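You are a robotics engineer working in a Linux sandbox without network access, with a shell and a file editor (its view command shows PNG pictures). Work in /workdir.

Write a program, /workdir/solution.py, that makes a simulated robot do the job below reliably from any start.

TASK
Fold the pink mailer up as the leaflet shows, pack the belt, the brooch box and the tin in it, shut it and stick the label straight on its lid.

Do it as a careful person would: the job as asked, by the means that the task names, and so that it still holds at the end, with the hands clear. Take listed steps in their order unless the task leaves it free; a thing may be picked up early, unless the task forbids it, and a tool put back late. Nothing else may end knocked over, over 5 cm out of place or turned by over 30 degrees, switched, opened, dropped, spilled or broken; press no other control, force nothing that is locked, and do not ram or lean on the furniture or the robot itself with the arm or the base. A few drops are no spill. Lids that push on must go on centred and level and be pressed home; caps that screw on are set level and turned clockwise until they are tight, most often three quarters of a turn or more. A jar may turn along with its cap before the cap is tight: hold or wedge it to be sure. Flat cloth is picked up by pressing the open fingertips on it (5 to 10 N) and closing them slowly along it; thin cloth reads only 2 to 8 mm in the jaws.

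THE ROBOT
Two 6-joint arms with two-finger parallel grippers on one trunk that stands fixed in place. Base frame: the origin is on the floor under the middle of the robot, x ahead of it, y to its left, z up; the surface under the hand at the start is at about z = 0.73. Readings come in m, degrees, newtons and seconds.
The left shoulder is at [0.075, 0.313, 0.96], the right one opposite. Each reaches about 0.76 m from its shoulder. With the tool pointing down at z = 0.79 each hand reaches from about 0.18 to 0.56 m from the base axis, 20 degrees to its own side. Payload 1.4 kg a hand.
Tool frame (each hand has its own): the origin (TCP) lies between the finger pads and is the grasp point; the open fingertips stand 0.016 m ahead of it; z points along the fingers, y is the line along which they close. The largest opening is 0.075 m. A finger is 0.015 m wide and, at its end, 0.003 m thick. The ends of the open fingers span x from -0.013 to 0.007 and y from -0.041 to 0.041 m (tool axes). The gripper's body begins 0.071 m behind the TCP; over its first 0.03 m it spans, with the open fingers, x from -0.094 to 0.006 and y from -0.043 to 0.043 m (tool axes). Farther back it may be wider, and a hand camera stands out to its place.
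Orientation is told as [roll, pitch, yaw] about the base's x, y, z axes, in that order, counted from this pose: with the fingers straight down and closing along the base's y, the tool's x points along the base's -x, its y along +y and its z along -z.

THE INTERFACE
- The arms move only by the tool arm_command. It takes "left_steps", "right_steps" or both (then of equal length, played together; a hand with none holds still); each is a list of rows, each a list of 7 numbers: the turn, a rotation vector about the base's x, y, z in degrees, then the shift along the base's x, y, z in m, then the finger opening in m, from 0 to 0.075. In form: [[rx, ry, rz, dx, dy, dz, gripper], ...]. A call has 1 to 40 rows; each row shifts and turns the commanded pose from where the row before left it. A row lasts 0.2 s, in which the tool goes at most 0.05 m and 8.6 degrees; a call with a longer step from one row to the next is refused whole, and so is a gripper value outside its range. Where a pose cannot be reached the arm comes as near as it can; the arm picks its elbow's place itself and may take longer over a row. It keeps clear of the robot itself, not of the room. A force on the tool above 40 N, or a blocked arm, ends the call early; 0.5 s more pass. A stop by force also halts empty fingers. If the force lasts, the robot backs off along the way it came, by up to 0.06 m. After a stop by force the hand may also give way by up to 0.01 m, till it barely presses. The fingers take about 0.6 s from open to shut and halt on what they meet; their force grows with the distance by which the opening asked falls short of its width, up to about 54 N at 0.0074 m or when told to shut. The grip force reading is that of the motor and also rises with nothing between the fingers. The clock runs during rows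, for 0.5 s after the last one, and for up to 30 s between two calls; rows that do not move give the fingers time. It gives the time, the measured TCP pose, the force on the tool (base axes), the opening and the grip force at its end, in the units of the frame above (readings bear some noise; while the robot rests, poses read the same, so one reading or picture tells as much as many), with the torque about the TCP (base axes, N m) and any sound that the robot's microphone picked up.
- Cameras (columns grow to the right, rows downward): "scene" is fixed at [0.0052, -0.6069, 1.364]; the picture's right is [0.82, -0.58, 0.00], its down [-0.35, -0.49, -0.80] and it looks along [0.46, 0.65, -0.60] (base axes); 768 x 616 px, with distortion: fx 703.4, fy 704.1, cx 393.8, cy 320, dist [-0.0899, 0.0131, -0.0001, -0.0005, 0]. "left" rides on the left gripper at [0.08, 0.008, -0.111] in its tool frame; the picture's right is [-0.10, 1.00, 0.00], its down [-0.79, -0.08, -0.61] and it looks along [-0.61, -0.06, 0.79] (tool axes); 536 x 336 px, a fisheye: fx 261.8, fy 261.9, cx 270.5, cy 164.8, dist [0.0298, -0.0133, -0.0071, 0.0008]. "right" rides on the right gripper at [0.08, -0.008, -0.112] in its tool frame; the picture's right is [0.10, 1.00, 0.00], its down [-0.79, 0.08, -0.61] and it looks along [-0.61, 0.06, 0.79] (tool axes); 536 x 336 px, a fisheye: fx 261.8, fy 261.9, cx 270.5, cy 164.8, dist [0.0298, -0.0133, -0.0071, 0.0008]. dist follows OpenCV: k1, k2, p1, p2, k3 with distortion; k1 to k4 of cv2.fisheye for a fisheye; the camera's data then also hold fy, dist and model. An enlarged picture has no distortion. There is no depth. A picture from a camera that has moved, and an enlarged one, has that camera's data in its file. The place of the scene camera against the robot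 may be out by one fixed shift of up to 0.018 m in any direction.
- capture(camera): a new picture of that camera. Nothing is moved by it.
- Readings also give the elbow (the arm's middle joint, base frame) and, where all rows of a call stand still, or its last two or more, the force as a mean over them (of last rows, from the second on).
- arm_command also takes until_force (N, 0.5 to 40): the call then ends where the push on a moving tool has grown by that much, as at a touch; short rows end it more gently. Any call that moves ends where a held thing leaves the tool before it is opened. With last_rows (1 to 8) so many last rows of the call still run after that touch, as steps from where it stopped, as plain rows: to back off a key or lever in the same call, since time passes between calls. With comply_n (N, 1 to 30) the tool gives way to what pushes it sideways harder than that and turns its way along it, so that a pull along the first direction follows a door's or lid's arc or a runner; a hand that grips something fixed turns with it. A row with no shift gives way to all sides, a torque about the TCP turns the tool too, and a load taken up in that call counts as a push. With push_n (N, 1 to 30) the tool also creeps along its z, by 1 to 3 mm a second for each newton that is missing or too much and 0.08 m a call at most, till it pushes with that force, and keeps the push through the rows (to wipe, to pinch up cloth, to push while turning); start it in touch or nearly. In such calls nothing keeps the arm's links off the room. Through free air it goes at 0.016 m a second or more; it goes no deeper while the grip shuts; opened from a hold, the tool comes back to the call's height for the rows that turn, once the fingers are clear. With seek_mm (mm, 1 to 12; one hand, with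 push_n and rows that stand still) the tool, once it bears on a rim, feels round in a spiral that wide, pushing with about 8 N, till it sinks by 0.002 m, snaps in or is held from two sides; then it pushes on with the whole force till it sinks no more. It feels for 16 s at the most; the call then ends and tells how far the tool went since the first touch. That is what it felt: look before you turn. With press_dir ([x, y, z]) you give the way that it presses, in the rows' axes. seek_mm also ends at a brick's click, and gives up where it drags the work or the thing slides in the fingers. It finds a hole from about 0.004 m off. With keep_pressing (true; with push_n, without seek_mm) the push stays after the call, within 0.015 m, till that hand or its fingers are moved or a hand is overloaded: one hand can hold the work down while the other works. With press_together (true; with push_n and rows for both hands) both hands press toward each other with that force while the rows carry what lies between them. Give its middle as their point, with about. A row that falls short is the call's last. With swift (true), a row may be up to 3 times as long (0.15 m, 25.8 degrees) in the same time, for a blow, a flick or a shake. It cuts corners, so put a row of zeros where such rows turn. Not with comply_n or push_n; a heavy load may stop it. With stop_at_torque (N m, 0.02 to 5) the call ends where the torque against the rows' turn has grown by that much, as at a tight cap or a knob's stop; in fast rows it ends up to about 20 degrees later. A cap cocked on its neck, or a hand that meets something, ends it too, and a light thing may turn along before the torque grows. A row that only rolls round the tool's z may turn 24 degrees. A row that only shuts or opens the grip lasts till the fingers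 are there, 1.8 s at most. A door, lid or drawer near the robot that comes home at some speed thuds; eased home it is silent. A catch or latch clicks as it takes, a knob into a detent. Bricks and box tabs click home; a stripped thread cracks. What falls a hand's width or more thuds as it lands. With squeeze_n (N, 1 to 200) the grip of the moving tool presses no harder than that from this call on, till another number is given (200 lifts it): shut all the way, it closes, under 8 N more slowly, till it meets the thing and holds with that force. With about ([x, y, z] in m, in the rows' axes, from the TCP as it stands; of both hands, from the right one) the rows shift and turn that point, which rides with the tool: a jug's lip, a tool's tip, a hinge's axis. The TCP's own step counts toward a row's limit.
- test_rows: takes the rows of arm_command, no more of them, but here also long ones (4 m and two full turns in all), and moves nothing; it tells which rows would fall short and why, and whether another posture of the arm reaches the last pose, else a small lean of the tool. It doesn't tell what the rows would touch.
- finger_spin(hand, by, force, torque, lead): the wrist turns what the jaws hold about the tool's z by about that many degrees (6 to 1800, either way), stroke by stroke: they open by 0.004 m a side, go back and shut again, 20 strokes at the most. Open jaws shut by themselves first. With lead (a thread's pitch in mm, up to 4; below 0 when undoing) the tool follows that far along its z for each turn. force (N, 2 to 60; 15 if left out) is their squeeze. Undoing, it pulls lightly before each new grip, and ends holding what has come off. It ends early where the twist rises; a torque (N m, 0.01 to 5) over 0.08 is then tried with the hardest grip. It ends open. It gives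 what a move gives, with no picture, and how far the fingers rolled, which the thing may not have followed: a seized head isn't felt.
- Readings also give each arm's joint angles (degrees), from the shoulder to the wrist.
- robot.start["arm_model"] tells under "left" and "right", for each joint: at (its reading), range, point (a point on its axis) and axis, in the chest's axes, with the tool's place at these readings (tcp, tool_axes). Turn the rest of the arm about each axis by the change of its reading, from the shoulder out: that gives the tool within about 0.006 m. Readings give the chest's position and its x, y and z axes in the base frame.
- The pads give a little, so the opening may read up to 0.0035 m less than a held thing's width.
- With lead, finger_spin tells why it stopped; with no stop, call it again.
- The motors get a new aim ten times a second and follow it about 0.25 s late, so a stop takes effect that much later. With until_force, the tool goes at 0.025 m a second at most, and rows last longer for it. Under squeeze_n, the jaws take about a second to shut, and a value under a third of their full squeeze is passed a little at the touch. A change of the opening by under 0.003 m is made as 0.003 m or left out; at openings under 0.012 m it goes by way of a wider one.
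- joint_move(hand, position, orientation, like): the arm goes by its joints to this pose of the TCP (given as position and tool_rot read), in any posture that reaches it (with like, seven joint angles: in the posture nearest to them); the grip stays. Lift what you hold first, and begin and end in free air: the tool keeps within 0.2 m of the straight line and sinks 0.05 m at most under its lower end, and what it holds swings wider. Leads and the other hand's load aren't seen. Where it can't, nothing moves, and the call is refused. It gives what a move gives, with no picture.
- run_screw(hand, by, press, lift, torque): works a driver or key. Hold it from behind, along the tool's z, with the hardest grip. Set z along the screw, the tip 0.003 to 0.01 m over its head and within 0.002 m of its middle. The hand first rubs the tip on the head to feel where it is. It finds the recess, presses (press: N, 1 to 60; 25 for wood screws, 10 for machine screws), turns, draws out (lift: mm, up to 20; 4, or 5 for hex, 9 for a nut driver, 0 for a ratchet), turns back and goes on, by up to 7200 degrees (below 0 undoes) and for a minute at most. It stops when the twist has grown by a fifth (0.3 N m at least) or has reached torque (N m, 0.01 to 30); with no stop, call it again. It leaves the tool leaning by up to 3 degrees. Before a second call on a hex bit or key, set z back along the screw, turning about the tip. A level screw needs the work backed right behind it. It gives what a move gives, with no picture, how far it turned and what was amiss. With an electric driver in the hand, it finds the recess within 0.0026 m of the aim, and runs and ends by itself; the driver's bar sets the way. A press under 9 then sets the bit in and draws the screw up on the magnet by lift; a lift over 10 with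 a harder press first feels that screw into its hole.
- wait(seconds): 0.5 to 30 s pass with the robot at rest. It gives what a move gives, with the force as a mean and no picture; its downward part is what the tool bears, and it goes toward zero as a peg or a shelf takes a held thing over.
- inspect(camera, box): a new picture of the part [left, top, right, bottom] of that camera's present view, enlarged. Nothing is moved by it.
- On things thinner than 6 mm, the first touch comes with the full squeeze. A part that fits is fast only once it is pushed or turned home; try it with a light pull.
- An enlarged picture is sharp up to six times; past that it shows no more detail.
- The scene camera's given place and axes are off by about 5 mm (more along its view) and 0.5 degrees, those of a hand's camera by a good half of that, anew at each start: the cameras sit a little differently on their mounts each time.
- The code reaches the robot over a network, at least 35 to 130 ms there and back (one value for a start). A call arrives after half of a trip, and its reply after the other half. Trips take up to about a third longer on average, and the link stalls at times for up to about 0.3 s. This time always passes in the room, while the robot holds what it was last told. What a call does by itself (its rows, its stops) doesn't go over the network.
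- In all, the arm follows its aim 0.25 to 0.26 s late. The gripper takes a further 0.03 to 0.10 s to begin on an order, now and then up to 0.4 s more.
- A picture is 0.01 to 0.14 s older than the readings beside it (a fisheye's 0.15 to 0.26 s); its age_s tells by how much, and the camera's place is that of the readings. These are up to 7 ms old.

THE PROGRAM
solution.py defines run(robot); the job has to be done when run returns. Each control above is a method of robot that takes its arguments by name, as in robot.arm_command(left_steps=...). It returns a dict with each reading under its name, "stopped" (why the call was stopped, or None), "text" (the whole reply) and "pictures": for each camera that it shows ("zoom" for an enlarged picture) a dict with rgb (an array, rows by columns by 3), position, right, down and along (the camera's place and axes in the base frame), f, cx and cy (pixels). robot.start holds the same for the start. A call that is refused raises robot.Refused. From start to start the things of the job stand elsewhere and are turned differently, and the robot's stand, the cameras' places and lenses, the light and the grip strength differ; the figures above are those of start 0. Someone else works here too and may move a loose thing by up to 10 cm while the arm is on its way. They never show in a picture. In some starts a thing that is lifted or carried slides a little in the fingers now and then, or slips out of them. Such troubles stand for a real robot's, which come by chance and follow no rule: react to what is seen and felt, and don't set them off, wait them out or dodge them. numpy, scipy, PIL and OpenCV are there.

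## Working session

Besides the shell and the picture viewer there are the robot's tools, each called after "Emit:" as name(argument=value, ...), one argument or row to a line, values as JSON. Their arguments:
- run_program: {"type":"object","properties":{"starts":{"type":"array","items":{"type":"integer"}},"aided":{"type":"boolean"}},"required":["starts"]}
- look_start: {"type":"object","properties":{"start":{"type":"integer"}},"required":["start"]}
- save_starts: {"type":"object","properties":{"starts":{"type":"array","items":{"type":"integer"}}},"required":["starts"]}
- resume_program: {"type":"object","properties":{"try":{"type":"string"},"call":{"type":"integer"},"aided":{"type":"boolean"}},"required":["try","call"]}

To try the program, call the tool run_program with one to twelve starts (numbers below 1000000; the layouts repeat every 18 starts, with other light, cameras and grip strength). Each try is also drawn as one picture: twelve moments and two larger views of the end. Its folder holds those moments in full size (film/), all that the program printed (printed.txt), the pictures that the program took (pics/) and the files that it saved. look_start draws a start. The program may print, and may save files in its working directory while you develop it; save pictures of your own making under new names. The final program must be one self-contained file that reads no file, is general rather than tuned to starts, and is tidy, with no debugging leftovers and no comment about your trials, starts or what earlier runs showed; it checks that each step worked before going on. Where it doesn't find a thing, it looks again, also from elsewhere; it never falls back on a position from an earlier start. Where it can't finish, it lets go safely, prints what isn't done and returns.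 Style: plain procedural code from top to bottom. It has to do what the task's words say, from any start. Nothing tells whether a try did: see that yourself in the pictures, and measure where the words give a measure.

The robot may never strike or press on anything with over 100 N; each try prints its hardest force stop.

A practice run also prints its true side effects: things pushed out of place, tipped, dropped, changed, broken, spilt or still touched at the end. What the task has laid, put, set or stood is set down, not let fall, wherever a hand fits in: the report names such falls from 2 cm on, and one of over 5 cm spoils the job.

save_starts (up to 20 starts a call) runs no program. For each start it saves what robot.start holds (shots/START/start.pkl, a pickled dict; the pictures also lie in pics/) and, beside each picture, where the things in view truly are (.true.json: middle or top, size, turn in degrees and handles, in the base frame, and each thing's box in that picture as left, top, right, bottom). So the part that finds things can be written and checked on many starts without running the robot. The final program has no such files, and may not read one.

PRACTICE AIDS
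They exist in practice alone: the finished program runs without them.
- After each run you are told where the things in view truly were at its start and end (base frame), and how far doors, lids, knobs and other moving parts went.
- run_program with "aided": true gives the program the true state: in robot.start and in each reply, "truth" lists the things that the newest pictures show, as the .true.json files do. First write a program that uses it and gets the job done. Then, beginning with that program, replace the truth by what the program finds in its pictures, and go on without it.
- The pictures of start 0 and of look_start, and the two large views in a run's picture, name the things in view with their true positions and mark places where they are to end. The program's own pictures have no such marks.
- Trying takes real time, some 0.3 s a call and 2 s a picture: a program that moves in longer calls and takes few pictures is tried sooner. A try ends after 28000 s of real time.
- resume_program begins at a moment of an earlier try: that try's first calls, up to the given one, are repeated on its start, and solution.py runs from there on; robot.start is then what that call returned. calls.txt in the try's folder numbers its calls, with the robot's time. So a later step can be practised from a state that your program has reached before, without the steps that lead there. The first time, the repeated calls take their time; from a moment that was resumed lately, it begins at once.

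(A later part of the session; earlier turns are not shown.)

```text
truly, parts that move: pink mailer left inner wall turns from 90 (shut) to 0 (open) degrees: 0 at the start, 0 to 109 on the way, 90.1 at the end; pink mailer front wall turns from 90 (shut) to 0 (open) degrees: 0 at the start, 0 to 145.2 on the way, 89.4 at the end; pink mailer left wall top turns from 90 (shut) to 0 (open) degrees: 0 at the start, -0.1 to 98.8 on the way, 89.2 at the end; pink mailer back wall turns from 90 (shut) to 0 (open) degrees: -0 at the start, -0.3 to 140.5 on the way, 91 at the end; pink mailer left outer wall turns from 90 (shut) to 0 (open) degrees: -0 at the start, -0.6 to 90.4 on the way, 89.5 at the end; pink mailer left front ear turns from 90 (shut) to 0 (open) degrees: -0 at the start, -24.2 to 160 on the way, 89.5 at the end; pink mailer right outer wall turns from 90 (shut) to 0 (open) degrees: -0 at the start, -0 to 90.4 on the way, 89.5 at the end; pink mailer left back ear turns from 90 (shut) to 0 (open) degrees: 0 at the start, -8.9 to 157.5 on the way, 89.5 at the end

start 85: the program ran to its end; ended at 2226 s after 1752 calls; force stops 0; side effects: none; picture: runs/102_start85/film.png
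truly, at the start (base frame, m): pink mailer middle [0.347, -0.066, 0.731], turned -88.0 degrees; belt middle [0.309, 0.276, 0.744], turned -87.0 degrees; pink mailer inside top [0.351, -0.066, 0.733], turned -88.0 degrees; brooch box middle [0.389, 0.281, 0.744], turned -83.0 degrees; tin middle [0.469, 0.285, 0.744], turned -87.0 degrees; label middle [0.414, -0.302, 0.805], turned -121.0 degrees; pink mailer front wall middle [0.263, -0.068, 0.731], turned to 0.0 degrees (shut 90.0, open 0.0); order tray middle [0.389, 0.281, 0.736], turned -87.0 degrees; pink mailer left inner wall middle [0.342, 0.12, 0.731], turned to 0.0 degrees (shut 90.0, open 0.0); pink mailer right outer wall middle [0.35, -0.185, 0.731], turned to -0.0 degrees (shut 90.0, open 0.0); pink mailer right front ear middle [0.267, -0.177, 0.731], turned to -0.0 degrees (shut 90.0, open 0.0); pink mailer back wall middle [0.432, -0.064, 0.731], turned to -0.0 degrees (shut 90.0, open 0.0); pink mailer left wall top middle [0.343, 0.087, 0.731], turned to 0.0 degrees (shut 90.0, open 0.0); pink mailer left front ear middle [0.261, 0.041, 0.731], turned to -0.0 degrees (shut 90.0, open 0.0); pink mailer left outer wall middle [0.344, 0.053, 0.731], turned to -0.0 degrees (shut 90.0, open 0.0); pink mailer right wall top middle [0.351, -0.219, 0.731], turned to 0.0 degrees (shut 90.0, open 0.0)
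truly, at the end (base frame, m): pink mailer middle [0.367, -0.014, 0.731], turned -93.0 degrees; label middle [0.368, -0.033, 0.792], turned -93.0 degrees; label feeder middle [0.453, -0.326, 0.767], turned -121.0 degrees; order tray middle [0.389, 0.281, 0.736], turned -87.0 degrees; pink mailer right wall top middle [0.363, -0.099, 0.793], turned to 90.1 degrees (shut 90.0, open 0.0); pink mailer right outer wall middle [0.363, -0.103, 0.762], turned to 89.5 degrees (shut 90.0, open 0.0); pink mailer right inner wall middle [0.363, -0.096, 0.763], turned to 89.3 degrees (shut 90.0, open 0.0); pink mailer right lid wing middle [0.364, -0.091, 0.768], turned to 90.8 degrees (shut 90.0, open 0.0); pink mailer left wall top middle [0.372, 0.071, 0.793], turned to 87.8 degrees (shut 90.0, open 0.0); pink mailer left front ear middle [0.341, 0.072, 0.761], turned to 89.5 degrees (shut 90.0, open 0.0); pink mailer left outer wall middle [0.372, 0.074, 0.762], turned to 89.5 degrees (shut 90.0, open 0.0); pink mailer left inner wall middle [0.372, 0.067, 0.763], turned to 91.5 degrees (shut 90.0, open 0.0); pink mailer left lid wing middle [0.372, 0.062, 0.768], turned to 91.7 degrees (shut 90.0, open 0.0); pink mailer lid middle [0.368, -0.014, 0.79], turned to 91.4 degrees (shut 90.0, open 0.0); pink mailer front wall middle [0.313, -0.011, 0.762], turned to 89.3 degrees (shut 90.0, open 0.0); pink mailer tuck flap middle [0.316, -0.012, 0.761], turned to 88.2 degrees (shut 90.0, open 0.0)
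truly, parts that move: pink mailer front wall turns from 90 (shut) to 0 (open) degrees: 0 at the start, 0 to 138.3 on the way, 89.3 at the end; pink mailer left inner wall turns from 90 (shut) to 0 (open) degrees: 0 at the start, 0 to 109 on the way, 91.5 at the end; pink mailer right outer wall turns from 90 (shut) to 0 (open) degrees: -0 at the start, -0.1 to 90.4 on the way, 89.5 at the end; pink mailer right front ear turns from 90 (shut) to 0 (open) degrees: -0 at the start, -7.1 to 160.5 on the way, 89.5 at the end; pink mailer back wall turns from 90 (shut) to 0 (open) degrees: -0 at the start, -0 to 141.9 on the way, 91.1 at the end; pink mailer left wall top turns from 90 (shut) to 0 (open) degrees: 0 at the start, -0.2 to 89.7 on the way, 87.8 at the end; pink mailer left front ear turns from 90 (shut) to 0 (open) degrees: -0 at the start, -7.1 to 160 on the way, 89.5 at the end; pink mailer left outer wall turns from 90 (shut) to 0 (open) degrees: -0 at the start, -0.5 to 90.6 on the way, 89.5 at the end

start 86: the program ran to its end; ended at 2267 s after 1805 calls; force stops 0; side effects: none; picture: runs/102_start86/film.png
truly, at the start (base frame, m): pink mailer middle [0.433, -0.158, 0.731], turned -78.0 degrees; belt middle [0.397, 0.133, 0.744], turned 3.0 degrees; pink mailer inside top [0.437, -0.157, 0.733], turned -78.0 degrees; brooch box middle [0.393, 0.213, 0.744], turned 7.0 degrees; tin middle [0.389, 0.293, 0.744], turned 3.0 degrees; label middle [0.428, -0.461, 0.805], turned -113.0 degrees; pink mailer left inner wall middle [0.394, 0.024, 0.731], turned to 0.0 degrees (shut 90.0, open 0.0); pink mailer left wall top middle [0.401, -0.009, 0.731], turned to 0.0 degrees (shut 90.0, open 0.0); order tray middle [0.393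, 0.213, 0.736], turned 3.0 degrees; pink mailer left outer wall middle [0.408, -0.042, 0.731], turned to -0.0 degrees (shut 90.0, open 0.0); pink mailer left front ear middle [0.329, -0.069, 0.731], turned to -0.0 degrees (shut 90.0, open 0.0); pink mailer front wall middle [0.351, -0.176, 0.731], turned to 0.0 degrees (shut 90.0, open 0.0); pink mailer left back ear middle [0.492, -0.035, 0.731], turned to 0.0 degrees (shut 90.0, open 0.0); pink mailer right front ear middle [0.375, -0.282, 0.731], turned to -0.0 degrees (shut 90.0, open 0.0); pink mailer right outer wall middle [0.458, -0.275, 0.731], turned to -0.0 degrees (shut 90.0, open 0.0); pink mailer left lid wing middle [0.576, -0.026, 0.731], turned to 0.0 degrees (shut 90.0, open 0.0)
truly, at the end (base frame, m): label middle [0.369, -0.057, 0.792], turned -87.0 degrees; label feeder middle [0.469, -0.479, 0.767], turned -113.0 degrees; order tray middle [0.393, 0.213, 0.736], turned 3.0 degrees; pink mailer right wall top middle [0.376, -0.114, 0.793], turned to 89.3 degrees (shut 90.0, open 0.0); pink mailer right outer wall middle [0.376, -0.117, 0.762], turned to 89.5 degrees (shut 90.0, open 0.0); pink mailer right inner wall middle [0.376, -0.11, 0.763], turned to 90.1 degrees (shut 90.0, open 0.0); pink mailer right lid wing middle [0.377, -0.103, 0.768], turned to 96.0 degrees (shut 90.0, open 0.0); pink mailer left wall top middle [0.375, 0.056, 0.793], turned to 87.8 degrees (shut 90.0, open 0.0); pink mailer left outer wall middle [0.375, 0.06, 0.762], turned to 89.5 degrees (shut 90.0, open 0.0); pink mailer lid middle [0.376, -0.029, 0.79], turned to 91.4 degrees (shut 90.0, open 0.0); pink mailer left inner wall middle [0.375, 0.053, 0.763], turned to 91.5 degrees (shut 90.0, open 0.0);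 pink mailer front wall middle [0.321, -0.029, 0.762], turned to 89.3 degrees (shut 90.0, open 0.0); pink mailer tuck flap middle [0.324, -0.029, 0.761], turned to 88.2 degrees (shut 90.0, open 0.0); pink mailer left lid wing middle [0.376, 0.047, 0.768], turned to 93.0 degrees (shut 90.0, open 0.0); pink mailer back wall middle [0.429, -0.029, 0.762], turned to 91.1 degrees (shut 90.0, open 0.0)
truly, parts that move: pink mailer left inner wall turns from 90 (shut) to 0 (open) degrees: 0 at the start, 0 to 107.1 on the way, 91.5 at the end; pink mailer left wall top turns from 90 (shut) to 0 (open) degrees: 0 at the start, 0 to 95.2 on the way, 87.8 at the end; pink mailer left outer wall turns from 90 (shut) to 0 (open) degrees: -0 at the start, -0 to 90.8 on the way, 89.5 at the end; pink mailer left front ear turns from 90 (shut) to 0 (open) degrees: -0 at the start, -14.4 to 160.6 on the way, 89.5 at the end; pink mailer front wall turns from 90 (shut) to 0 (open) degrees: 0 at the start, 0 to 141.8 on the way, 89.3 at the end; pink mailer left back ear turns from 90 (shut) to 0 (open) degrees: 0 at the start, -7.5 to 164.1 on the way, 89.5 at the end; pink mailer right front ear turns from 90 (shut) to 0 (open) degrees: -0 at the start, -14.4 to 161.8 on the way, 89.5 at the end; pink mailer right outer wall turns from 90 (shut) to 0 (open) degrees: -0 at the start, -0.1 to 90.4 on the way, 89.5 at the end

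start 87: the program ran to its end; ended at 2231 s after 1820 calls; force stops 1, the hardest at 40 N; side effects: none; picture: runs/102_start87/film.png
truly, at the start (base frame, m): pink mailer middle [0.377, -0.116, 0.731], turned -81.0 degrees; belt middle [0.529, 0.12, 0.744], turned -4.0 degrees; pink mailer inside top [0.381, -0.115, 0.733], turned -81.0 degrees; brooch box middle [0.535, 0.2, 0.744], turned 0.0 degrees; tin middle [0.54, 0.279, 0.744], turned -4.0 degrees; label middle [0.462, -0.37, 0.805], turned -107.0 degrees; pink mailer front wall middle [0.294, -0.129, 0.731], turned to 0.0 degrees (shut 90.0, open 0.0); pink mailer right front ear middle [0.313, -0.237, 0.731], turned to -0.0 degrees (shut 90.0, open 0.0); pink mailer left front ear middle [0.278, -0.022, 0.731], turned to -0.0 degrees (shut 90.0, open 0.0); pink mailer right outer wall middle [0.397, -0.233, 0.731], turned to -0.0 degrees (shut 90.0, open 0.0); pink mailer left outer wall middle [0.358, 0.002, 0.731], turned to -0.0 degrees (shut 90.0, open 0.0); pink mailer back wall middle [0.461, -0.102, 0.731], turned to -0.0 degrees (shut 90.0, open 0.0); pink mailer right wall top middle [0.402, -0.267, 0.731], turned to 0.0 degrees (shut 90.0, open 0.0); pink mailer left wall top middle [0.352, 0.035, 0.731], turned to 0.0 degrees (shut 90.0, open 0.0); pink mailer right back ear middle [0.477, -0.209, 0.731], turned to 0.0 degrees (shut 90.0, open 0.0); pink mailer right inner wall middle [0.408, -0.299, 0.731], turned to 0.0 degrees (shut 90.0, open 0.0)
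truly, at the end (base frame, m): label middle [0.388, -0.037, 0.792], turned -92.0 degrees; label feeder middle [0.505, -0.383, 0.767], turned -107.0 degrees; pink mailer right wall top middle [0.386, -0.097, 0.793], turned to 89.8 degrees (shut 90.0, open 0.0); pink mailer right outer wall middle [0.385, -0.1, 0.762], turned to 89.5 degrees (shut 90.0, open 0.0); pink mailer right inner wall middle [0.386, -0.093, 0.763], turned to 89.6 degrees (shut 90.0, open 0.0); pink mailer right lid wing middle [0.387, -0.087, 0.768], turned to 95.2 degrees (shut 90.0, open 0.0); pink mailer left wall top middle [0.392, 0.074, 0.793], turned to 89.3 degrees (shut 90.0, open 0.0); pink mailer left outer wall middle [0.392, 0.077, 0.762], turned to 89.5 degrees (shut 90.0, open 0.0); pink mailer left inner wall middle [0.392, 0.07, 0.763], turned to 90.0 degrees (shut 90.0, open 0.0); pink mailer left lid wing middle [0.393, 0.064, 0.768], turned to 92.6 degrees (shut 90.0, open 0.0); order tray middle [0.535, 0.2, 0.736], turned -4.0 degrees; pink mailer lid middle [0.389, -0.012, 0.79], turned to 91.4 degrees (shut 90.0, open 0.0); pink mailer front wall middle [0.335, -0.01, 0.762], turned to 89.3 degrees (shut 90.0, open 0.0); pink mailer tuck flap middle [0.338, -0.01, 0.761], turned to 88.2 degrees (shut 90.0, open 0.0); pink mailer back wall middle [0.442, -0.014, 0.762], turned to 91.1 degrees (shut 90.0, open 0.0)
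truly, parts that move: pink mailer front wall turns from 90 (shut) to 0 (open) degrees: 0 at the start, 0 to 143.8 on the way, 89.3 at the end; pink mailer right front ear turns from 90 (shut) to 0 (open) degrees: -0 at the start, -20.4 to 159.6 on the way, 89.5 at the end; pink mailer left front ear turns from 90 (shut) to 0 (open) degrees: -0 at the start, -20.4 to 159.5 on the way, 89.5 at the end; pink mailer right outer wall turns from 90 (shut) to 0 (open) degrees: -0 at the start, -0.2 to 90.4 on the way, 89.5 at the end; pink mailer left outer wall turns from 90 (shut) to 0 (open) degrees: -0 at the start, -0 to 90.5 on the way, 89.5 at the end; pink mailer back wall turns from 90 (shut) to 0 (open) degrees: -0 at the start, -0 to 140.8 on the way, 91.1 at the end; pink mailer right wall top turns from 90 (shut) to 0 (open) degrees: 0 at the start, -0.4 to 98.5 on the way, 89.8 at the end; pink mailer left wall top turns from 90 (shut) to 0 (open) degrees: 0 at the start, 0 to 97.3 on the way, 89.3 at the end
Trouble: the arms cannot make a move: right hand would fall short: row 2 (row 2: the arm would meet the other arm; short by 0.003 m and 0.0 degrees; no clear posture reaches the last pose from here; it does with the tool turned by [2.0, -15.0, -2.0] degrees about the base axes)

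start 88: the program ran to its end; ended at 2158 s after 1769 calls; force stops 0; side effects: none; picture: runs/102_start88/film.png
truly, at the start (base frame, m): pink mailer middle [0.414, -0.095, 0.731], turned -99.0 degrees; belt middle [0.361, 0.319, 0.744], turned -96.0 degrees; pink mailer inside top [0.418, -0.096, 0.733], turned -99.0 degrees; brooch box middle [0.44, 0.311, 0.744], turned -92.0 degrees; tin middle [0.52, 0.304, 0.744], turned -96.0 degrees; label middle [0.493, -0.339, 0.805], turned -94.0 degrees; pink mailer front wall middle [0.33, -0.082, 0.731], turned to 0.0 degrees (shut 90.0, open 0.0); order tray middle [0.44, 0.311, 0.736], turned -96.0 degrees; pink mailer right front ear middle [0.314, -0.189, 0.731], turned to -0.0 degrees (shut 90.0, open 0.0); pink mailer left front ear middle [0.349, 0.025, 0.731], turned to -0.0 degrees (shut 90.0, open 0.0); pink mailer left inner wall middle [0.443, 0.089, 0.731], turned to 0.0 degrees (shut 90.0, open 0.0); pink mailer left wall top middle [0.438, 0.056, 0.731], turned to 0.0 degrees (shut 90.0, open 0.0); pink mailer right outer wall middle [0.395, -0.213, 0.731], turned to -0.0 degrees (shut 90.0, open 0.0); pink mailer left outer wall middle [0.432, 0.022, 0.731], turned to -0.0 degrees (shut 90.0, open 0.0); pink mailer right wall top middle [0.389, -0.246, 0.731], turned to 0.0 degrees (shut 90.0, open 0.0); pink mailer right inner wall middle [0.384, -0.279, 0.731], turned to 0.0 degrees (shut 90.0, open 0.0)
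truly, at the end (base frame, m): pink mailer middle [0.376, -0.037, 0.731], turned -93.0 degrees; label middle [0.372, -0.058, 0.792], turned -93.0 degrees; order tray middle [0.44, 0.311, 0.736], turned -96.0 degrees; pink mailer right wall top middle [0.372, -0.122, 0.793], turned to 90.0 degrees (shut 90.0, open 0.0); pink mailer right front ear middle [0.342, -0.12, 0.761], turned to 89.5 degrees (shut 90.0, open 0.0); pink mailer right outer wall middle [0.372, -0.125, 0.762], turned to 89.5 degrees (shut 90.0, open 0.0); label feeder middle [0.538, -0.342, 0.767], turned -94.0 degrees; pink mailer right inner wall middle [0.372, -0.118, 0.763], turned to 89.3 degrees (shut 90.0, open 0.0); pink mailer right lid wing middle [0.373, -0.112, 0.768], turned to 92.7 degrees (shut 90.0, open 0.0); pink mailer left wall top middle [0.38, 0.049, 0.793], turned to 88.6 degrees (shut 90.0, open 0.0); pink mailer left outer wall middle [0.38, 0.052, 0.762], turned to 89.5 degrees (shut 90.0, open 0.0); pink mailer left inner wall middle [0.38, 0.045, 0.763], turned to 90.7 degrees (shut 90.0, open 0.0); pink mailer left lid wing middle [0.38, 0.039, 0.768], turned to 92.3 degrees (shut 90.0, open 0.0); pink mailer lid middle [0.376, -0.037, 0.79], turned to 91.3 degrees (shut 90.0, open 0.0); pink mailer front wall middle [0.322, -0.034, 0.762], turned to 89.2 degrees (shut 90.0, open 0.0); pink mailer tuck flap middle [0.325, -0.034, 0.761], turned to 88.3 degrees (shut 90.0, open 0.0)
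truly, parts that move: pink mailer front wall turns from 90 (shut) to 0 (open) degrees: 0 at the start, 0 to 141.8 on the way, 89.2 at the end; pink mailer right front ear turns from 90 (shut) to 0 (open) degrees: -0 at the start, -14.4 to 159.7 on the way, 89.5 at the end; pink mailer left front ear turns from 90 (shut) to 0 (open) degrees: -0 at the start, -14.4 to 160.6 on the way, 89.5 at the end; pink mailer left inner wall turns from 90 (shut) to 0 (open) degrees: 0 at the start, 0 to 101.8 on the way, 90.7 at the end; pink mailer left wall top turns from 90 (shut) to 0 (open) degrees: 0 at the start, 0 to 93 on the way, 88.6 at the end; pink mailer right outer wall turns from 90 (shut) to 0 (open) degrees: -0 at the start, -0.3 to 90.4 on the way, 89.5 at the end; pink mailer left outer wall turns from 90 (shut) to 0 (open) degrees: -0 at the start, -0.2 to 90.5 on the way, 89.5 at the end; pink mailer right wall top turns from 90 (shut) to 0 (open) degrees: 0 at the start, -0.2 to 98.2 on the way, 90 at the end
Trouble: the brooch box is not where it was

start 89: the program ran to its end; ended at 145 s after 124 calls; force stops 0; side effects: order label feed is still touched; picture: runs/102_start89/film.png
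truly, at the start (base frame, m): pink mailer middle [0.442, -0.047, 0.731], turned -81.0 degrees; belt middle [0.737, 0.32, 0.744], turned 81.0 degrees; pink mailer inside top [0.446, -0.047, 0.733], turned -81.0 degrees; brooch box middle [0.658, 0.333, 0.744], turned 85.0 degrees; tin middle [0.579, 0.346, 0.744], turned 81.0 degrees; label middle [0.542, -0.24, 0.805], turned -121.0 degrees; pink mailer right inner wall middle [0.47, -0.232, 0.731], turned to 0.0 degrees (shut 90.0, open 0.0); pink mailer right front ear middle [0.376, -0.167, 0.731], turned to -0.0 degrees (shut 90.0, open 0.0); pink mailer right wall top middle [0.465, -0.199, 0.731], turned to 0.0 degrees (shut 90.0, open 0.0); label feeder middle [0.58, -0.263, 0.767], turned -121.0 degrees; pink mailer right outer wall middle [0.46, -0.165, 0.731], turned to -0.0 degrees (shut 90.0, open 0.0)
truly, at the end (base frame, m): pink mailer middle [0.443, -0.048, 0.732], turned -81.0 degrees; belt middle [0.737, 0.32, 0.744], turned 81.0 degrees; pink mailer inside top [0.447, -0.047, 0.733], turned -81.0 degrees; brooch box middle [0.658, 0.333, 0.744], turned 85.0 degrees; tin middle [0.579, 0.346, 0.744], turned 81.0 degrees; label middle [0.542, -0.24, 0.805], turned -121.0 degrees; pink mailer right back ear middle [0.541, -0.143, 0.732], turned to 0.0 degrees (shut 90.0, open 0.0); pink mailer right outer wall middle [0.46, -0.165, 0.732], turned to 0.0 degrees (shut 90.0, open 0.0); pink mailer right wall top middle [0.465, -0.199, 0.732], turned to -0.0 degrees (shut 90.0, open 0.0); pink mailer right inner wall middle [0.47, -0.232, 0.732], turned to -0.0 degrees (shut 90.0, open 0.0); pink mailer right lid wing middle [0.623, -0.121, 0.732], turned to 0.0 degrees (shut 90.0, open 0.0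); pink mailer back wall middle [0.526, -0.035, 0.732], turned to -0.0 degrees (shut 90.0, open 0.0); label feeder middle [0.58, -0.263, 0.767], turned -121.0 degrees; pink mailer right front ear middle [0.377, -0.167, 0.732], turned to 0.0 degrees (shut 90.0, open 0.0); pink mailer lid middle [0.608, -0.023, 0.732], turned to 0.0 degrees (shut 90.0, open 0.0); pink mailer front wall middle [0.359, -0.06, 0.731], turned to 0.0 degrees (shut 90.0, open 0.0)
truly, parts that move: pink mailer right inner wall turns from 90 (shut) to 0 (open) degrees: 0 at the start, 0 to 0 on the way, -0 at the end; pink mailer right front ear turns from 90 (shut) to 0 (open) degrees: -0 at the start, -0 to -0 on the way, 0 at the end; pink mailer right wall top turns from 90 (shut) to 0 (open) degrees: 0 at the start, 0 to 0 on the way, -0 at the end; pink mailer right outer wall turns from 90 (shut) to 0 (open) degrees: -0 at the start, -0 to -0 on the way, 0 at the end; pink mailer left inner wall turns from 90 (shut) to 0 (open) degrees: 0 at the start, 0 to 0 on the way, -0 at the end; pink mailer left wall top turns from 90 (shut) to 0 (open) degrees: 0 at the start, 0 to 0 on the way, 0 at the end; pink mailer left front ear turns from 90 (shut) to 0 (open) degrees: -0 at the start, -0 to -0 on the way, 0 at the end; pink mailer left outer wall turns from 90 (shut) to 0 (open) degrees: -0 at the start, -0 to -0 on the way, 0 at the end
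FAILED get_ready Failed("something is in the right hand's way")

start 90: the program ran to its end; ended at 2353 s after 1932 calls; force stops 0; side effects: none; picture: runs/102_start90/film.png
truly, at the start (base frame, m): pink mailer middle [0.393, -0.079, 0.731], turned -114.0 degrees; belt middle [0.543, 0.235, 0.744], turned 26.0 degrees; pink mailer inside top [0.397, -0.081, 0.733], turned -114.0 degrees; brooch box middle [0.507, 0.307, 0.744], turned 30.0 degrees; tin middle [0.472, 0.378, 0.744], turned 26.0 degrees; label middle [0.451, -0.351, 0.805], turned -120.0 degrees; pink mailer right front ear middle [0.273, -0.144, 0.731], turned to -0.0 degrees (shut 90.0, open 0.0); pink mailer right outer wall middle [0.345, -0.188, 0.731], turned to -0.0 degrees (shut 90.0, open 0.0); pink mailer front wall middle [0.317, -0.045, 0.731], turned to 0.0 degrees (shut 90.0, open 0.0); pink mailer right wall top middle [0.331, -0.219, 0.731], turned to 0.0 degrees (shut 90.0, open 0.0); pink mailer right inner wall middle [0.318, -0.249, 0.731], turned to 0.0 degrees (shut 90.0, open 0.0); pink mailer right back ear middle [0.425, -0.212, 0.731], turned to 0.0 degrees (shut 90.0, open 0.0); pink mailer back wall middle [0.471, -0.114, 0.731], turned to -0.0 degrees (shut 90.0, open 0.0); pink mailer left front ear middle [0.362, 0.054, 0.731], turned to -0.0 degrees (shut 90.0, open 0.0); pink mailer left outer wall middle [0.442, 0.03, 0.731], turned to -0.0 degrees (shut 90.0, open 0.0); pink mailer right lid wing middle [0.506, -0.238, 0.731], turned to 0.0 degrees (shut 90.0, open 0.0)
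truly, at the end (base frame, m): label middle [0.371, -0.011, 0.792], turned -91.0 degrees; label feeder middle [0.49, -0.373, 0.767], turned -120.0 degrees; order tray middle [0.507, 0.307, 0.736], turned 26.0 degrees; pink mailer left wall top middle [0.374, 0.099, 0.793], turned to 88.2 degrees (shut 90.0, open 0.0); pink mailer right wall top middle [0.371, -0.071, 0.793], turned to 90.1 degrees (shut 90.0, open 0.0); pink mailer left outer wall middle [0.374, 0.102, 0.762], turned to 89.5 degrees (shut 90.0, open 0.0); pink mailer right outer wall middle [0.371, -0.075, 0.762], turned to 89.5 degrees (shut 90.0, open 0.0); pink mailer left inner wall middle [0.374, 0.095, 0.763], turned to 91.2 degrees (shut 90.0, open 0.0); pink mailer right inner wall middle [0.371, -0.067, 0.763], turned to 89.3 degrees (shut 90.0, open 0.0); pink mailer left lid wing middle [0.375, 0.09, 0.768], turned to 92.8 degrees (shut 90.0, open 0.0); pink mailer right lid wing middle [0.373, -0.062, 0.768], turned to 93.5 degrees (shut 90.0, open 0.0); pink mailer front wall middle [0.318, 0.015, 0.762], turned to 89.3 degrees (shut 90.0, open 0.0); pink mailer tuck flap middle [0.321, 0.015, 0.761], turned to 88.2 degrees (shut 90.0, open 0.0); pink mailer lid middle [0.373, 0.014, 0.79], turned to 91.3 degrees (shut 90.0, open 0.0); yellow t-shirt middle [0.585, -0.575, 0.736], its own corners (two of the hem, then the upper outer ends) [[0.419, -0.699, 0.732], [0.751, -0.699, 0.732], [0.654, -0.596, 0.735], [0.516, -0.591, 0.735]], the middle of its top edge [0.585, -0.675, 0.736], 51% lying open
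truly, parts that move: pink mailer right front ear turns from 90 (shut) to 0 (open) degrees: -0 at the start, -22.8 to 160.2 on the way, 89.5 at the end; pink mailer right outer wall turns from 90 (shut) to 0 (open) degrees: -0 at the start, -0 to 90.4 on the way, 89.5 at the end; pink mailer front wall turns from 90 (shut) to 0 (open) degrees: 0 at the start, 0 to 144.7 on the way, 89.3 at the end; pink mailer right wall top turns from 90 (shut) to 0 (open) degrees: 0 at the start, -0.3 to 98.7 on the way, 90.1 at the end; pink mailer right inner wall turns from 90 (shut) to 0 (open) degrees: 0 at the start, 0 to 104.1 on the way, 89.3 at the end; pink mailer right back ear turns from 90 (shut) to 0 (open) degrees: 0 at the start, -12 to 156.7 on the way, 89.5 at the end; pink mailer back wall turns from 90 (shut) to 0 (open) degrees: -0 at the start, -0 to 141.9 on the way, 91.2 at the end; pink mailer left front ear turns from 90 (shut) to 0 (open) degrees: -0 at the start, -22.8 to 159.6 on the way, 89.5 at the end
Trouble: the arms cannot make a move: right hand would fall short: row 18 (row 18: the arm would meet the other arm; short by 0.007 m and 0.0 degrees; no clear posture reaches the last pose from here; it does with the tool turned by [6.0, -14.0, 0.0] degrees about the base axes)
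Trouble: the tin was not gripped squarely

start 91: the program ran to its end; ended at 2206 s after 1764 calls; force stops 0; side effects: none; picture: runs/102_start91/film.png
truly, at the start (base frame, m): pink mailer middle [0.47, -0.051, 0.731], turned -54.0 degrees; belt middle [0.566, 0.288, 0.744], turned 66.0 degrees; pink mailer inside top [0.473, -0.048, 0.733], turned -54.0 degrees; brooch box middle [0.492, 0.32, 0.744], turned 70.0 degrees; tin middle [0.419, 0.352, 0.744], turned 66.0 degrees; label middle [0.54, -0.382, 0.805], turned -89.0 degrees; order tray middle [0.492, 0.32, 0.736], turned 66.0 degrees; label feeder middle [0.585, -0.381, 0.767], turned -89.0 degrees; pink mailer right front ear middle [0.467, -0.187, 0.731], turned to -0.0 degrees (shut 90.0, open 0.0); pink mailer front wall middle [0.402, -0.1, 0.731], turned to 0.0 degrees (shut 90.0, open 0.0)
truly, at the end (base frame, m): label middle [0.37, -0.042, 0.792], turned -93.0 degrees; order tray middle [0.492, 0.32, 0.736], turned 66.0 degrees; pink mailer right wall top middle [0.368, -0.106, 0.793], turned to 89.0 degrees (shut 90.0, open 0.0); pink mailer right outer wall middle [0.368, -0.109, 0.762], turned to 89.5 degrees (shut 90.0, open 0.0); pink mailer right inner wall middle [0.368, -0.102, 0.763], turned to 90.3 degrees (shut 90.0, open 0.0); pink mailer right lid wing middle [0.37, -0.096, 0.768], turned to 92.9 degrees (shut 90.0, open 0.0); pink mailer left wall top middle [0.377, 0.064, 0.793], turned to 87.9 degrees (shut 90.0, open 0.0); pink mailer left outer wall middle [0.377, 0.068, 0.762], turned to 89.5 degrees (shut 90.0, open 0.0); pink mailer left inner wall middle [0.377, 0.061, 0.763], turned to 91.4 degrees (shut 90.0, open 0.0); pink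 mailer left lid wing middle [0.378, 0.057, 0.768], turned to 89.1 degrees (shut 90.0, open 0.0); label feeder middle [0.585, -0.381, 0.767], turned -89.0 degrees; pink mailer lid middle [0.373, -0.021, 0.79], turned to 91.3 degrees (shut 90.0, open 0.0); pink mailer front wall middle [0.318, -0.018, 0.762], turned to 89.2 degrees (shut 90.0, open 0.0); pink mailer tuck flap middle [0.321, -0.018, 0.761], turned to 88.2 degrees (shut 90.0, open 0.0); pink mailer back wall middle [0.426, -0.023, 0.762], turned to 91.2 degrees (shut 90.0, open 0.0)
truly, parts that move: pink mailer right front ear turns from 90 (shut) to 0 (open) degrees: -0 at the start, -11.7 to 160.1 on the way, 89.5 at the end; pink mailer front wall turns from 90 (shut) to 0 (open) degrees: 0 at the start, 0 to 140.5 on the way, 89.2 at the end; pink mailer left inner wall turns from 90 (shut) to 0 (open) degrees: 0 at the start, 0 to 109.7 on the way, 91.4 at the end; pink mailer left wall top turns from 90 (shut) to 0 (open) degrees: 0 at the start, -0.1 to 90 on the way, 87.9 at the end; pink mailer left outer wall turns from 90 (shut) to 0 (open) degrees: -0 at the start, -0 to 90.6 on the way, 89.5 at the end; pink mailer left back ear turns from 90 (shut) to 0 (open) degrees: 0 at the start, -9.6 to 156.1 on the way, 89.5 at the end; pink mailer right wall top turns from 90 (shut) to 0 (open) degrees: 0 at the start, -0.4 to 98.2 on the way, 89 at the end; pink mailer right outer wall turns from 90 (shut) to 0 (open) degrees: -0 at the start, -0.1 to 90.4 on the way, 89.5 at the end

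start 92: the program ran to its end; ended at 2726 s after 2156 calls; force stops 0; side effects: none; picture: runs/102_start92/film.png
truly, at the start (base frame, m): pink mailer middle [0.272, 0.052, 0.731], turned -105.0 degrees; belt middle [0.188, 0.49, 0.744], turned -145.0 degrees; pink mailer inside top [0.276, 0.051, 0.733], turned -105.0 degrees; brooch box middle [0.234, 0.425, 0.744], turned -141.0 degrees; tin middle [0.28, 0.36, 0.744], turned -145.0 degrees; label middle [0.34, -0.265, 0.805], turned -69.0 degrees; label feeder middle [0.382, -0.249, 0.767], turned -69.0 degrees; yellow t-shirt middle [0.485, -0.475, 0.736], its own corners (two of the hem, then the upper outer ends) [[0.319, -0.599, 0.732], [0.651, -0.599, 0.732], [0.554, -0.496, 0.735], [0.416, -0.491, 0.735]], the middle of its top edge [0.485, -0.575, 0.736], 51% lying open; order tray middle [0.234, 0.425, 0.736], turned -145.0 degrees; pink mailer left inner wall middle [0.322, 0.231, 0.731], turned to 0.0 degrees (shut 90.0, open 0.0); pink mailer left wall top middle [0.313, 0.199, 0.731], turned to 0.0 degrees (shut 90.0, open 0.0); pink mailer right lid wing middle [0.408, -0.088, 0.731], turned to 0.0 degrees (shut 90.0, open 0.0); pink mailer right inner wall middle [0.223, -0.128, 0.731], turned to 0.0 degrees (shut 90.0, open 0.0); pink mailer left front ear middle [0.221, 0.179, 0.731], turned to -0.0 degrees (shut 90.0, open 0.0); pink mailer left outer wall middle [0.304, 0.167, 0.731], turned to -0.0 degrees (shut 90.0, open 0.0); pink mailer right back ear middle [0.324, -0.075, 0.731], turned to 0.0 degrees (shut 90.0, open 0.0)
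truly, at the end (base frame, m): label middle [0.374, -0.021, 0.792], turned -75.0 degrees; order tray middle [0.235, 0.425, 0.736], turned -145.0 degrees; label feeder middle [0.382, -0.247, 0.767], turned -69.0 degrees; yellow t-shirt middle [0.485, -0.475, 0.736], its own corners (two of the hem, then the upper outer ends) [[0.319, -0.599, 0.732], [0.651, -0.599, 0.732], [0.554, -0.496, 0.735], [0.416, -0.491, 0.735]], the middle of its top edge [0.485, -0.575, 0.736], 51% lying open; pink mailer left wall top middle [0.343, 0.086, 0.793], turned to 88.0 degrees (shut 90.0, open 0.0); pink mailer left outer wall middle [0.342, 0.09, 0.762], turned to 89.5 degrees (shut 90.0, open 0.0); pink mailer left inner wall middle [0.344, 0.083, 0.763], turned to 91.3 degrees (shut 90.0, open 0.0); pink mailer left lid wing middle [0.347, 0.077, 0.768], turned to 94.5 degrees (shut 90.0, open 0.0); pink mailer right wall top middle [0.386, -0.079, 0.793], turned to 89.2 degrees (shut 90.0, open 0.0); pink mailer right outer wall middle [0.387, -0.082, 0.762], turned to 89.5 degrees (shut 90.0, open 0.0); pink mailer right inner wall middle [0.385, -0.075, 0.763], turned to 90.2 degrees (shut 90.0, open 0.0); pink mailer lid middle [0.365, 0.004, 0.79], turned to 91.4 degrees (shut 90.0, open 0.0); pink mailer front wall middle [0.312, -0.01, 0.762], turned to 89.3 degrees (shut 90.0, open 0.0); pink mailer tuck flap middle [0.315, -0.009, 0.761], turned to 88.2 degrees (shut 90.0, open 0.0); pink mailer back wall middle [0.416, 0.017, 0.762], turned to 91.1 degrees (shut 90.0, open 0.0)
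truly, parts that move: pink mailer left inner wall turns from 90 (shut) to 0 (open) degrees: 0 at the start, 0 to 109.5 on the way, 91.3 at the end; pink mailer left wall top turns from 90 (shut) to 0 (open) degrees: 0 at the start, -0.2 to 89.6 on the way, 88 at the end; pink mailer right lid wing turns from 90 (shut) to 0 (open) degrees: 0 at the start, -0.1 to 157.5 on the way, 92.3 at the end; pink mailer right inner wall turns from 90 (shut) to 0 (open) degrees: 0 at the start, 0 to 106.5 on the way, 90.2 at the end; pink mailer left front ear turns from 90 (shut) to 0 (open) degrees: -0 at the start, -0.8 to 158.4 on the way, 89.5 at the end; pink mailer left outer wall turns from 90 (shut) to 0 (open) degrees: -0 at the start, -0.1 to 90.7 on the way, 89.5 at the end; pink mailer right back ear turns from 90 (shut) to 0 (open) degrees: 0 at the start, -11.5 to 161.5 on the way, 89.5 at the end; pink mailer left back ear turns from 90 (shut) to 0 (open) degrees: 0 at the start, -11.5 to 164.5 on the way, 89.5 at the end

start 93: the program ran to its end; ended at 2310 s after 1769 calls; force stops 0; side effects: none; picture: runs/102_start93/film.png
truly, at the start (base frame, m): pink mailer middle [0.342, -0.03, 0.731], turned -108.0 degrees; belt middle [0.349, 0.296, 0.744], turned -5.0 degrees; pink mailer inside top [0.346, -0.031, 0.733], turned -108.0 degrees; brooch box middle [0.355, 0.376, 0.744], turned -1.0 degrees; tin middle [0.362, 0.456, 0.744], turned -5.0 degrees; label middle [0.427, -0.259, 0.805], turned -116.0 degrees; pink mailer front wall middle [0.262, -0.004, 0.731], turned to 0.0 degrees (shut 90.0, open 0.0); pink mailer right front ear middle [0.229, -0.107, 0.731], turned to -0.0 degrees (shut 90.0, open 0.0); pink mailer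 left inner wall middle [0.401, 0.147, 0.731], turned to 0.0 degrees (shut 90.0, open 0.0); pink mailer right outer wall middle [0.305, -0.143, 0.731], turned to -0.0 degrees (shut 90.0, open 0.0); pink mailer left front ear middle [0.298, 0.099, 0.731], turned to -0.0 degrees (shut 90.0, open 0.0); pink mailer left wall top middle [0.39, 0.115, 0.731], turned to 0.0 degrees (shut 90.0, open 0.0); order tray middle [0.355, 0.376, 0.736], turned -5.0 degrees; pink mailer right wall top middle [0.294, -0.175, 0.731], turned to 0.0 degrees (shut 90.0, open 0.0); pink mailer left outer wall middle [0.38, 0.083, 0.731], turned to -0.0 degrees (shut 90.0, open 0.0); pink mailer back wall middle [0.423, -0.057, 0.731], turned to -0.0 degrees (shut 90.0, open 0.0)
truly, at the end (base frame, m): pink mailer middle [0.401, -0.013, 0.731], turned -95.0 degrees; label middle [0.404, -0.034, 0.792], turned -95.0 degrees; order tray middle [0.356, 0.376, 0.736], turned -5.0 degrees; label feeder middle [0.468, -0.278, 0.767], turned -116.0 degrees; pink mailer right wall top middle [0.394, -0.098, 0.793], turned to 88.9 degrees (shut 90.0, open 0.0); pink mailer right outer wall middle [0.393, -0.101, 0.762], turned to 89.5 degrees (shut 90.0, open 0.0); pink mailer left wall top middle [0.408, 0.072, 0.793], turned to 89.8 degrees (shut 90.0, open 0.0); pink mailer right inner wall middle [0.394, -0.094, 0.763], turned to 90.4 degrees (shut 90.0, open 0.0); pink mailer left outer wall middle [0.408, 0.076, 0.762], turned to 89.5 degrees (shut 90.0, open 0.0); pink mailer left inner wall middle [0.408, 0.068, 0.763], turned to 89.5 degrees (shut 90.0, open 0.0); yellow t-shirt middle [0.585, -0.525, 0.736], its own corners (two of the hem, then the upper outer ends) [[0.419, -0.649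, 0.732], [0.751, -0.649, 0.732], [0.654, -0.546, 0.735], [0.516, -0.541, 0.735]], the middle of its top edge [0.585, -0.625, 0.736], 51% lying open; pink mailer lid middle [0.401, -0.013, 0.79], turned to 91.4 degrees (shut 90.0, open 0.0); pink mailer front wall middle [0.347, -0.008, 0.762], turned to 89.3 degrees (shut 90.0, open 0.0); pink mailer tuck flap middle [0.35, -0.008, 0.761], turned to 88.1 degrees (shut 90.0, open 0.0)
truly, parts that move: pink mailer front wall turns from 90 (shut) to 0 (open) degrees: 0 at the start, 0 to 143.3 on the way, 89.3 at the end; pink mailer right front ear turns from 90 (shut) to 0 (open) degrees: -0 at the start, -18.9 to 161.2 on the way, 89.5 at the end; pink mailer left inner wall turns from 90 (shut) to 0 (open) degrees: 0 at the start, 0 to 104.3 on the way, 89.5 at the end; pink mailer right outer wall turns from 90 (shut) to 0 (open) degrees: -0 at the start, -0.1 to 90.4 on the way, 89.5 at the end; pink mailer left front ear turns from 90 (shut) to 0 (open) degrees: -0 at the start, -18.9 to 156.2 on the way, 89.5 at the end; pink mailer left wall top turns from 90 (shut) to 0 (open) degrees: 0 at the start, -0.2 to 97.3 on the way, 89.8 at the end; pink mailer right wall top turns from 90 (shut) to 0 (open) degrees: 0 at the start, -0.8 to 98.3 on the way, 88.9 at the end; pink mailer left outer wall turns from 90 (shut) to 0 (open) degrees: -0 at the start, -0.3 to 90.5 on the way, 89.5 at the end
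```

```bash
cd /workdir && cat runs/102_start89/log.txt | cut -c1-220 && cat src/50_start.py && grep -E "^[0-9]+ (STOP|TROUBLE|ODD)" runs/102_start*/log.txt | grep -v "held thing" | cut -c1-220
```

```text
0 ===== 0 get_ready t=0 real=0
50 calibration views right 10
82 calibration views left 10
93 press l aim [-110.    0.    3.] is [-109.7   -2.2    0.4] M[442 -47 731] -81 t0 
103 press l aim [-20.  120.    5.1] is [-21.7 119.3   3.5] M[443 -48 732] -81 t0 
113 press l aim [-20. -85.   3.] is [-20.2 -87.4   2.2] M[443 -48 732] -81 t0 
124 EXC     press_on(hand, shifted(ways[0], overhang(ways[0]["R"]) * UP), 4)
    ~~~~~~~~^^^^^^^^^^^^^^^^^^^^^^^^^^^^^^^^^^^^^^^^^^^^^^^^^^^^^^^^
  File "solution.py", line 1594, in press_on
    land(hand, shifted(way, force=-force * UP))
    ~~~~^^^^^^^^^^^^^^^^^^^^^^^^^^^^^^^^^^^^^^^
  File "solution.py", line 1587, in land
    raise Failed(f"something is in the {hand} hand's way")
<run_path>.Failed: something is in the right hand's way



# ---------------------------------------------------------------- first look and calibration

def leaning(hand, point, tilt, roll=0.0, swing=0.0):
    """Tool axes that point down and, by the tilt, away from the shoulder."""
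    out = turn(swing * UP) @ unit((point - SHOULDER[hand]) * (1, 1, 0))
    z = sin(tilt) * out - cos(tilt) * UP
    return turn(roll * z) @ axes(z, -out)


def find_blank():
    """Look from above, from several places if need be, until the blank's outline fits a picture."""
    for x, y in ((290, 110), (360, 170), (250, 40), (330, 260)):
        for hand in HANDS[::-1]:
            point = vec(x, -y * SIDE[hand], 930)
            travel(hand, pose(point, leaning(hand, point, 8, 0, -15 * SIDE[hand]), 75), rest=2)
            view = take(hand)
            _, MAILER["place"], MAILER["yaw"] = search_blank(view)
            if study(view, 4.5):
                adjust_arms([view])
                return view
            travel(hand, home(hand))
    raise Failed("the flat mailer was not found")


def calibration_poses(hand, view):
    """Varied poses from which the hand's camera sees much of the blank."""
    chance = np.random.default_rng(1)
    edges = cut_edges(MAILER, view["eye"])[0]
    ways = []
    for roll in np.tile([-75, -40, 0, 40, 75], 150):
        point = on_mailer(*chance.uniform((-150, -120, 115), (150, 80, 150)))
        way = pose(point, leaning(hand, point, chance.uniform(0, 40), roll, chance.uniform(-50, 50)), 75)
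        pixels = project(view, edges, point + way["R"] @ view["mounted"][0], way["R"] @ view["mounted"][1])
        shown = ((np.abs(pixels - (view["cx"], view["cy"] - 60)) < (230, 95)).all(1)).mean()
        if (shown > 0.55 and sum(r == roll for r, _ in ways) < 2 and inverse(hand, point, way["R"])[1] > 12
                and clearance(hand, way) > 45):
            ways.append((roll, way))
    return [way for _, way in sorted(ways, key=lambda item: inverse(hand, item[1]["p"], item[1]["R"])[0][5])]


def touch_blank(hand):
    """Joint readings with the fingertips resting on the card, which tell their height."""
    touches = []
    for x, y in ((110, 0), (20, 120), (20, -85)):
        point = on_mailer(SIDE[hand] * x, y, CARD)
        tilts = [t for t in range(0, 50, 8) if inverse(hand, point + 30 * UP, leaning(hand, point, t))[1] > 12]
        ways = [pose(point, leaning(hand, point, tilt, roll)) for tilt in tilts for roll in (0, 50, -50)]
        ways = [way for way in ways if room_gaps(hand, way, []).min() > 25]
        if ways:
            press_on(hand, shifted(ways[0], overhang(ways[0]["R"]) * UP), 4)
            touches.append((hand, read_joints(hand), ARM[hand]["load"]))
            release(hand)
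    travel(hand, home(hand))
    return touches


def calibrate():
    """The blank, whose outline is known, serves to measure where the hands truly are."""
    for hand in HANDS:
        aim = ARM[hand]["aim"]
        move({hand: pose(aim["p"] + UP * max(0, 940 - aim["p"][2]), aim["R"], aim["gap"])})
        jump(hand, home(hand))
    views = [find_blank()]
    for hand in (views[0]["camera"], other(views[0]["camera"])):
        good = 0
        for way in calibration_poses(hand, views[0]):
            travel(hand, way, rest=2)
            view = take(hand)
            if study(view, 3 if good > 2 else 7.5):
                views.append(view)
                good += 1
                if good == 3:
                    adjust_arms(views)
        travel(hand, home(hand))
        note("calibration views", hand, good)  #dev
        if good < 4:
            raise Failed(f"the {hand} hand's camera does not make out the mailer")
    adjust_arms(views)
    touches = []
    for hand in HANDS:
        jump(hand, home(hand))
        touches += touch_blank(hand)
    adjust_arms(views, touches)
    STATE["table edge"] = outline_points()[:, 0].min() - 8
    note("calibrated", MAILER["place"], MAILER["yaw"], [(ARM[h]["offset"], ARM[h]["mount"]) for h in HANDS])  #dev
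    note("touch misses", [round(forward(h, q + joint_error(h, q, l))[0][2] - 733 - overhang(forward(h, q)[1]), 1) for h, q, l in touches])  #dev
runs/102_start84/log.txt:314 STOP stopped in row 2 (right hand): the force on the tool passed its limit 
runs/102_start87/log.txt:242 STOP stopped in row 8 (right hand): the force on the tool passed its limit 
runs/102_start87/log.txt:258 TROUBLE the arms cannot make a move: right hand would fall short: row 2 (row 2: the arm would meet the other arm; short by 0.003 m and 0.0 degrees; no clear posture reaches the last pose from
runs/102_start88/log.txt:1028 TROUBLE the brooch box is not where it was
runs/102_start90/log.txt:401 TROUBLE the arms cannot make a move: right hand would fall short: row 18 (row 18: the arm would meet the other arm; short by 0.007 m and 0.0 degrees; no clear posture reaches the last pose fr
runs/102_start90/log.txt:1266 TROUBLE the tin was not gripped squarely
```

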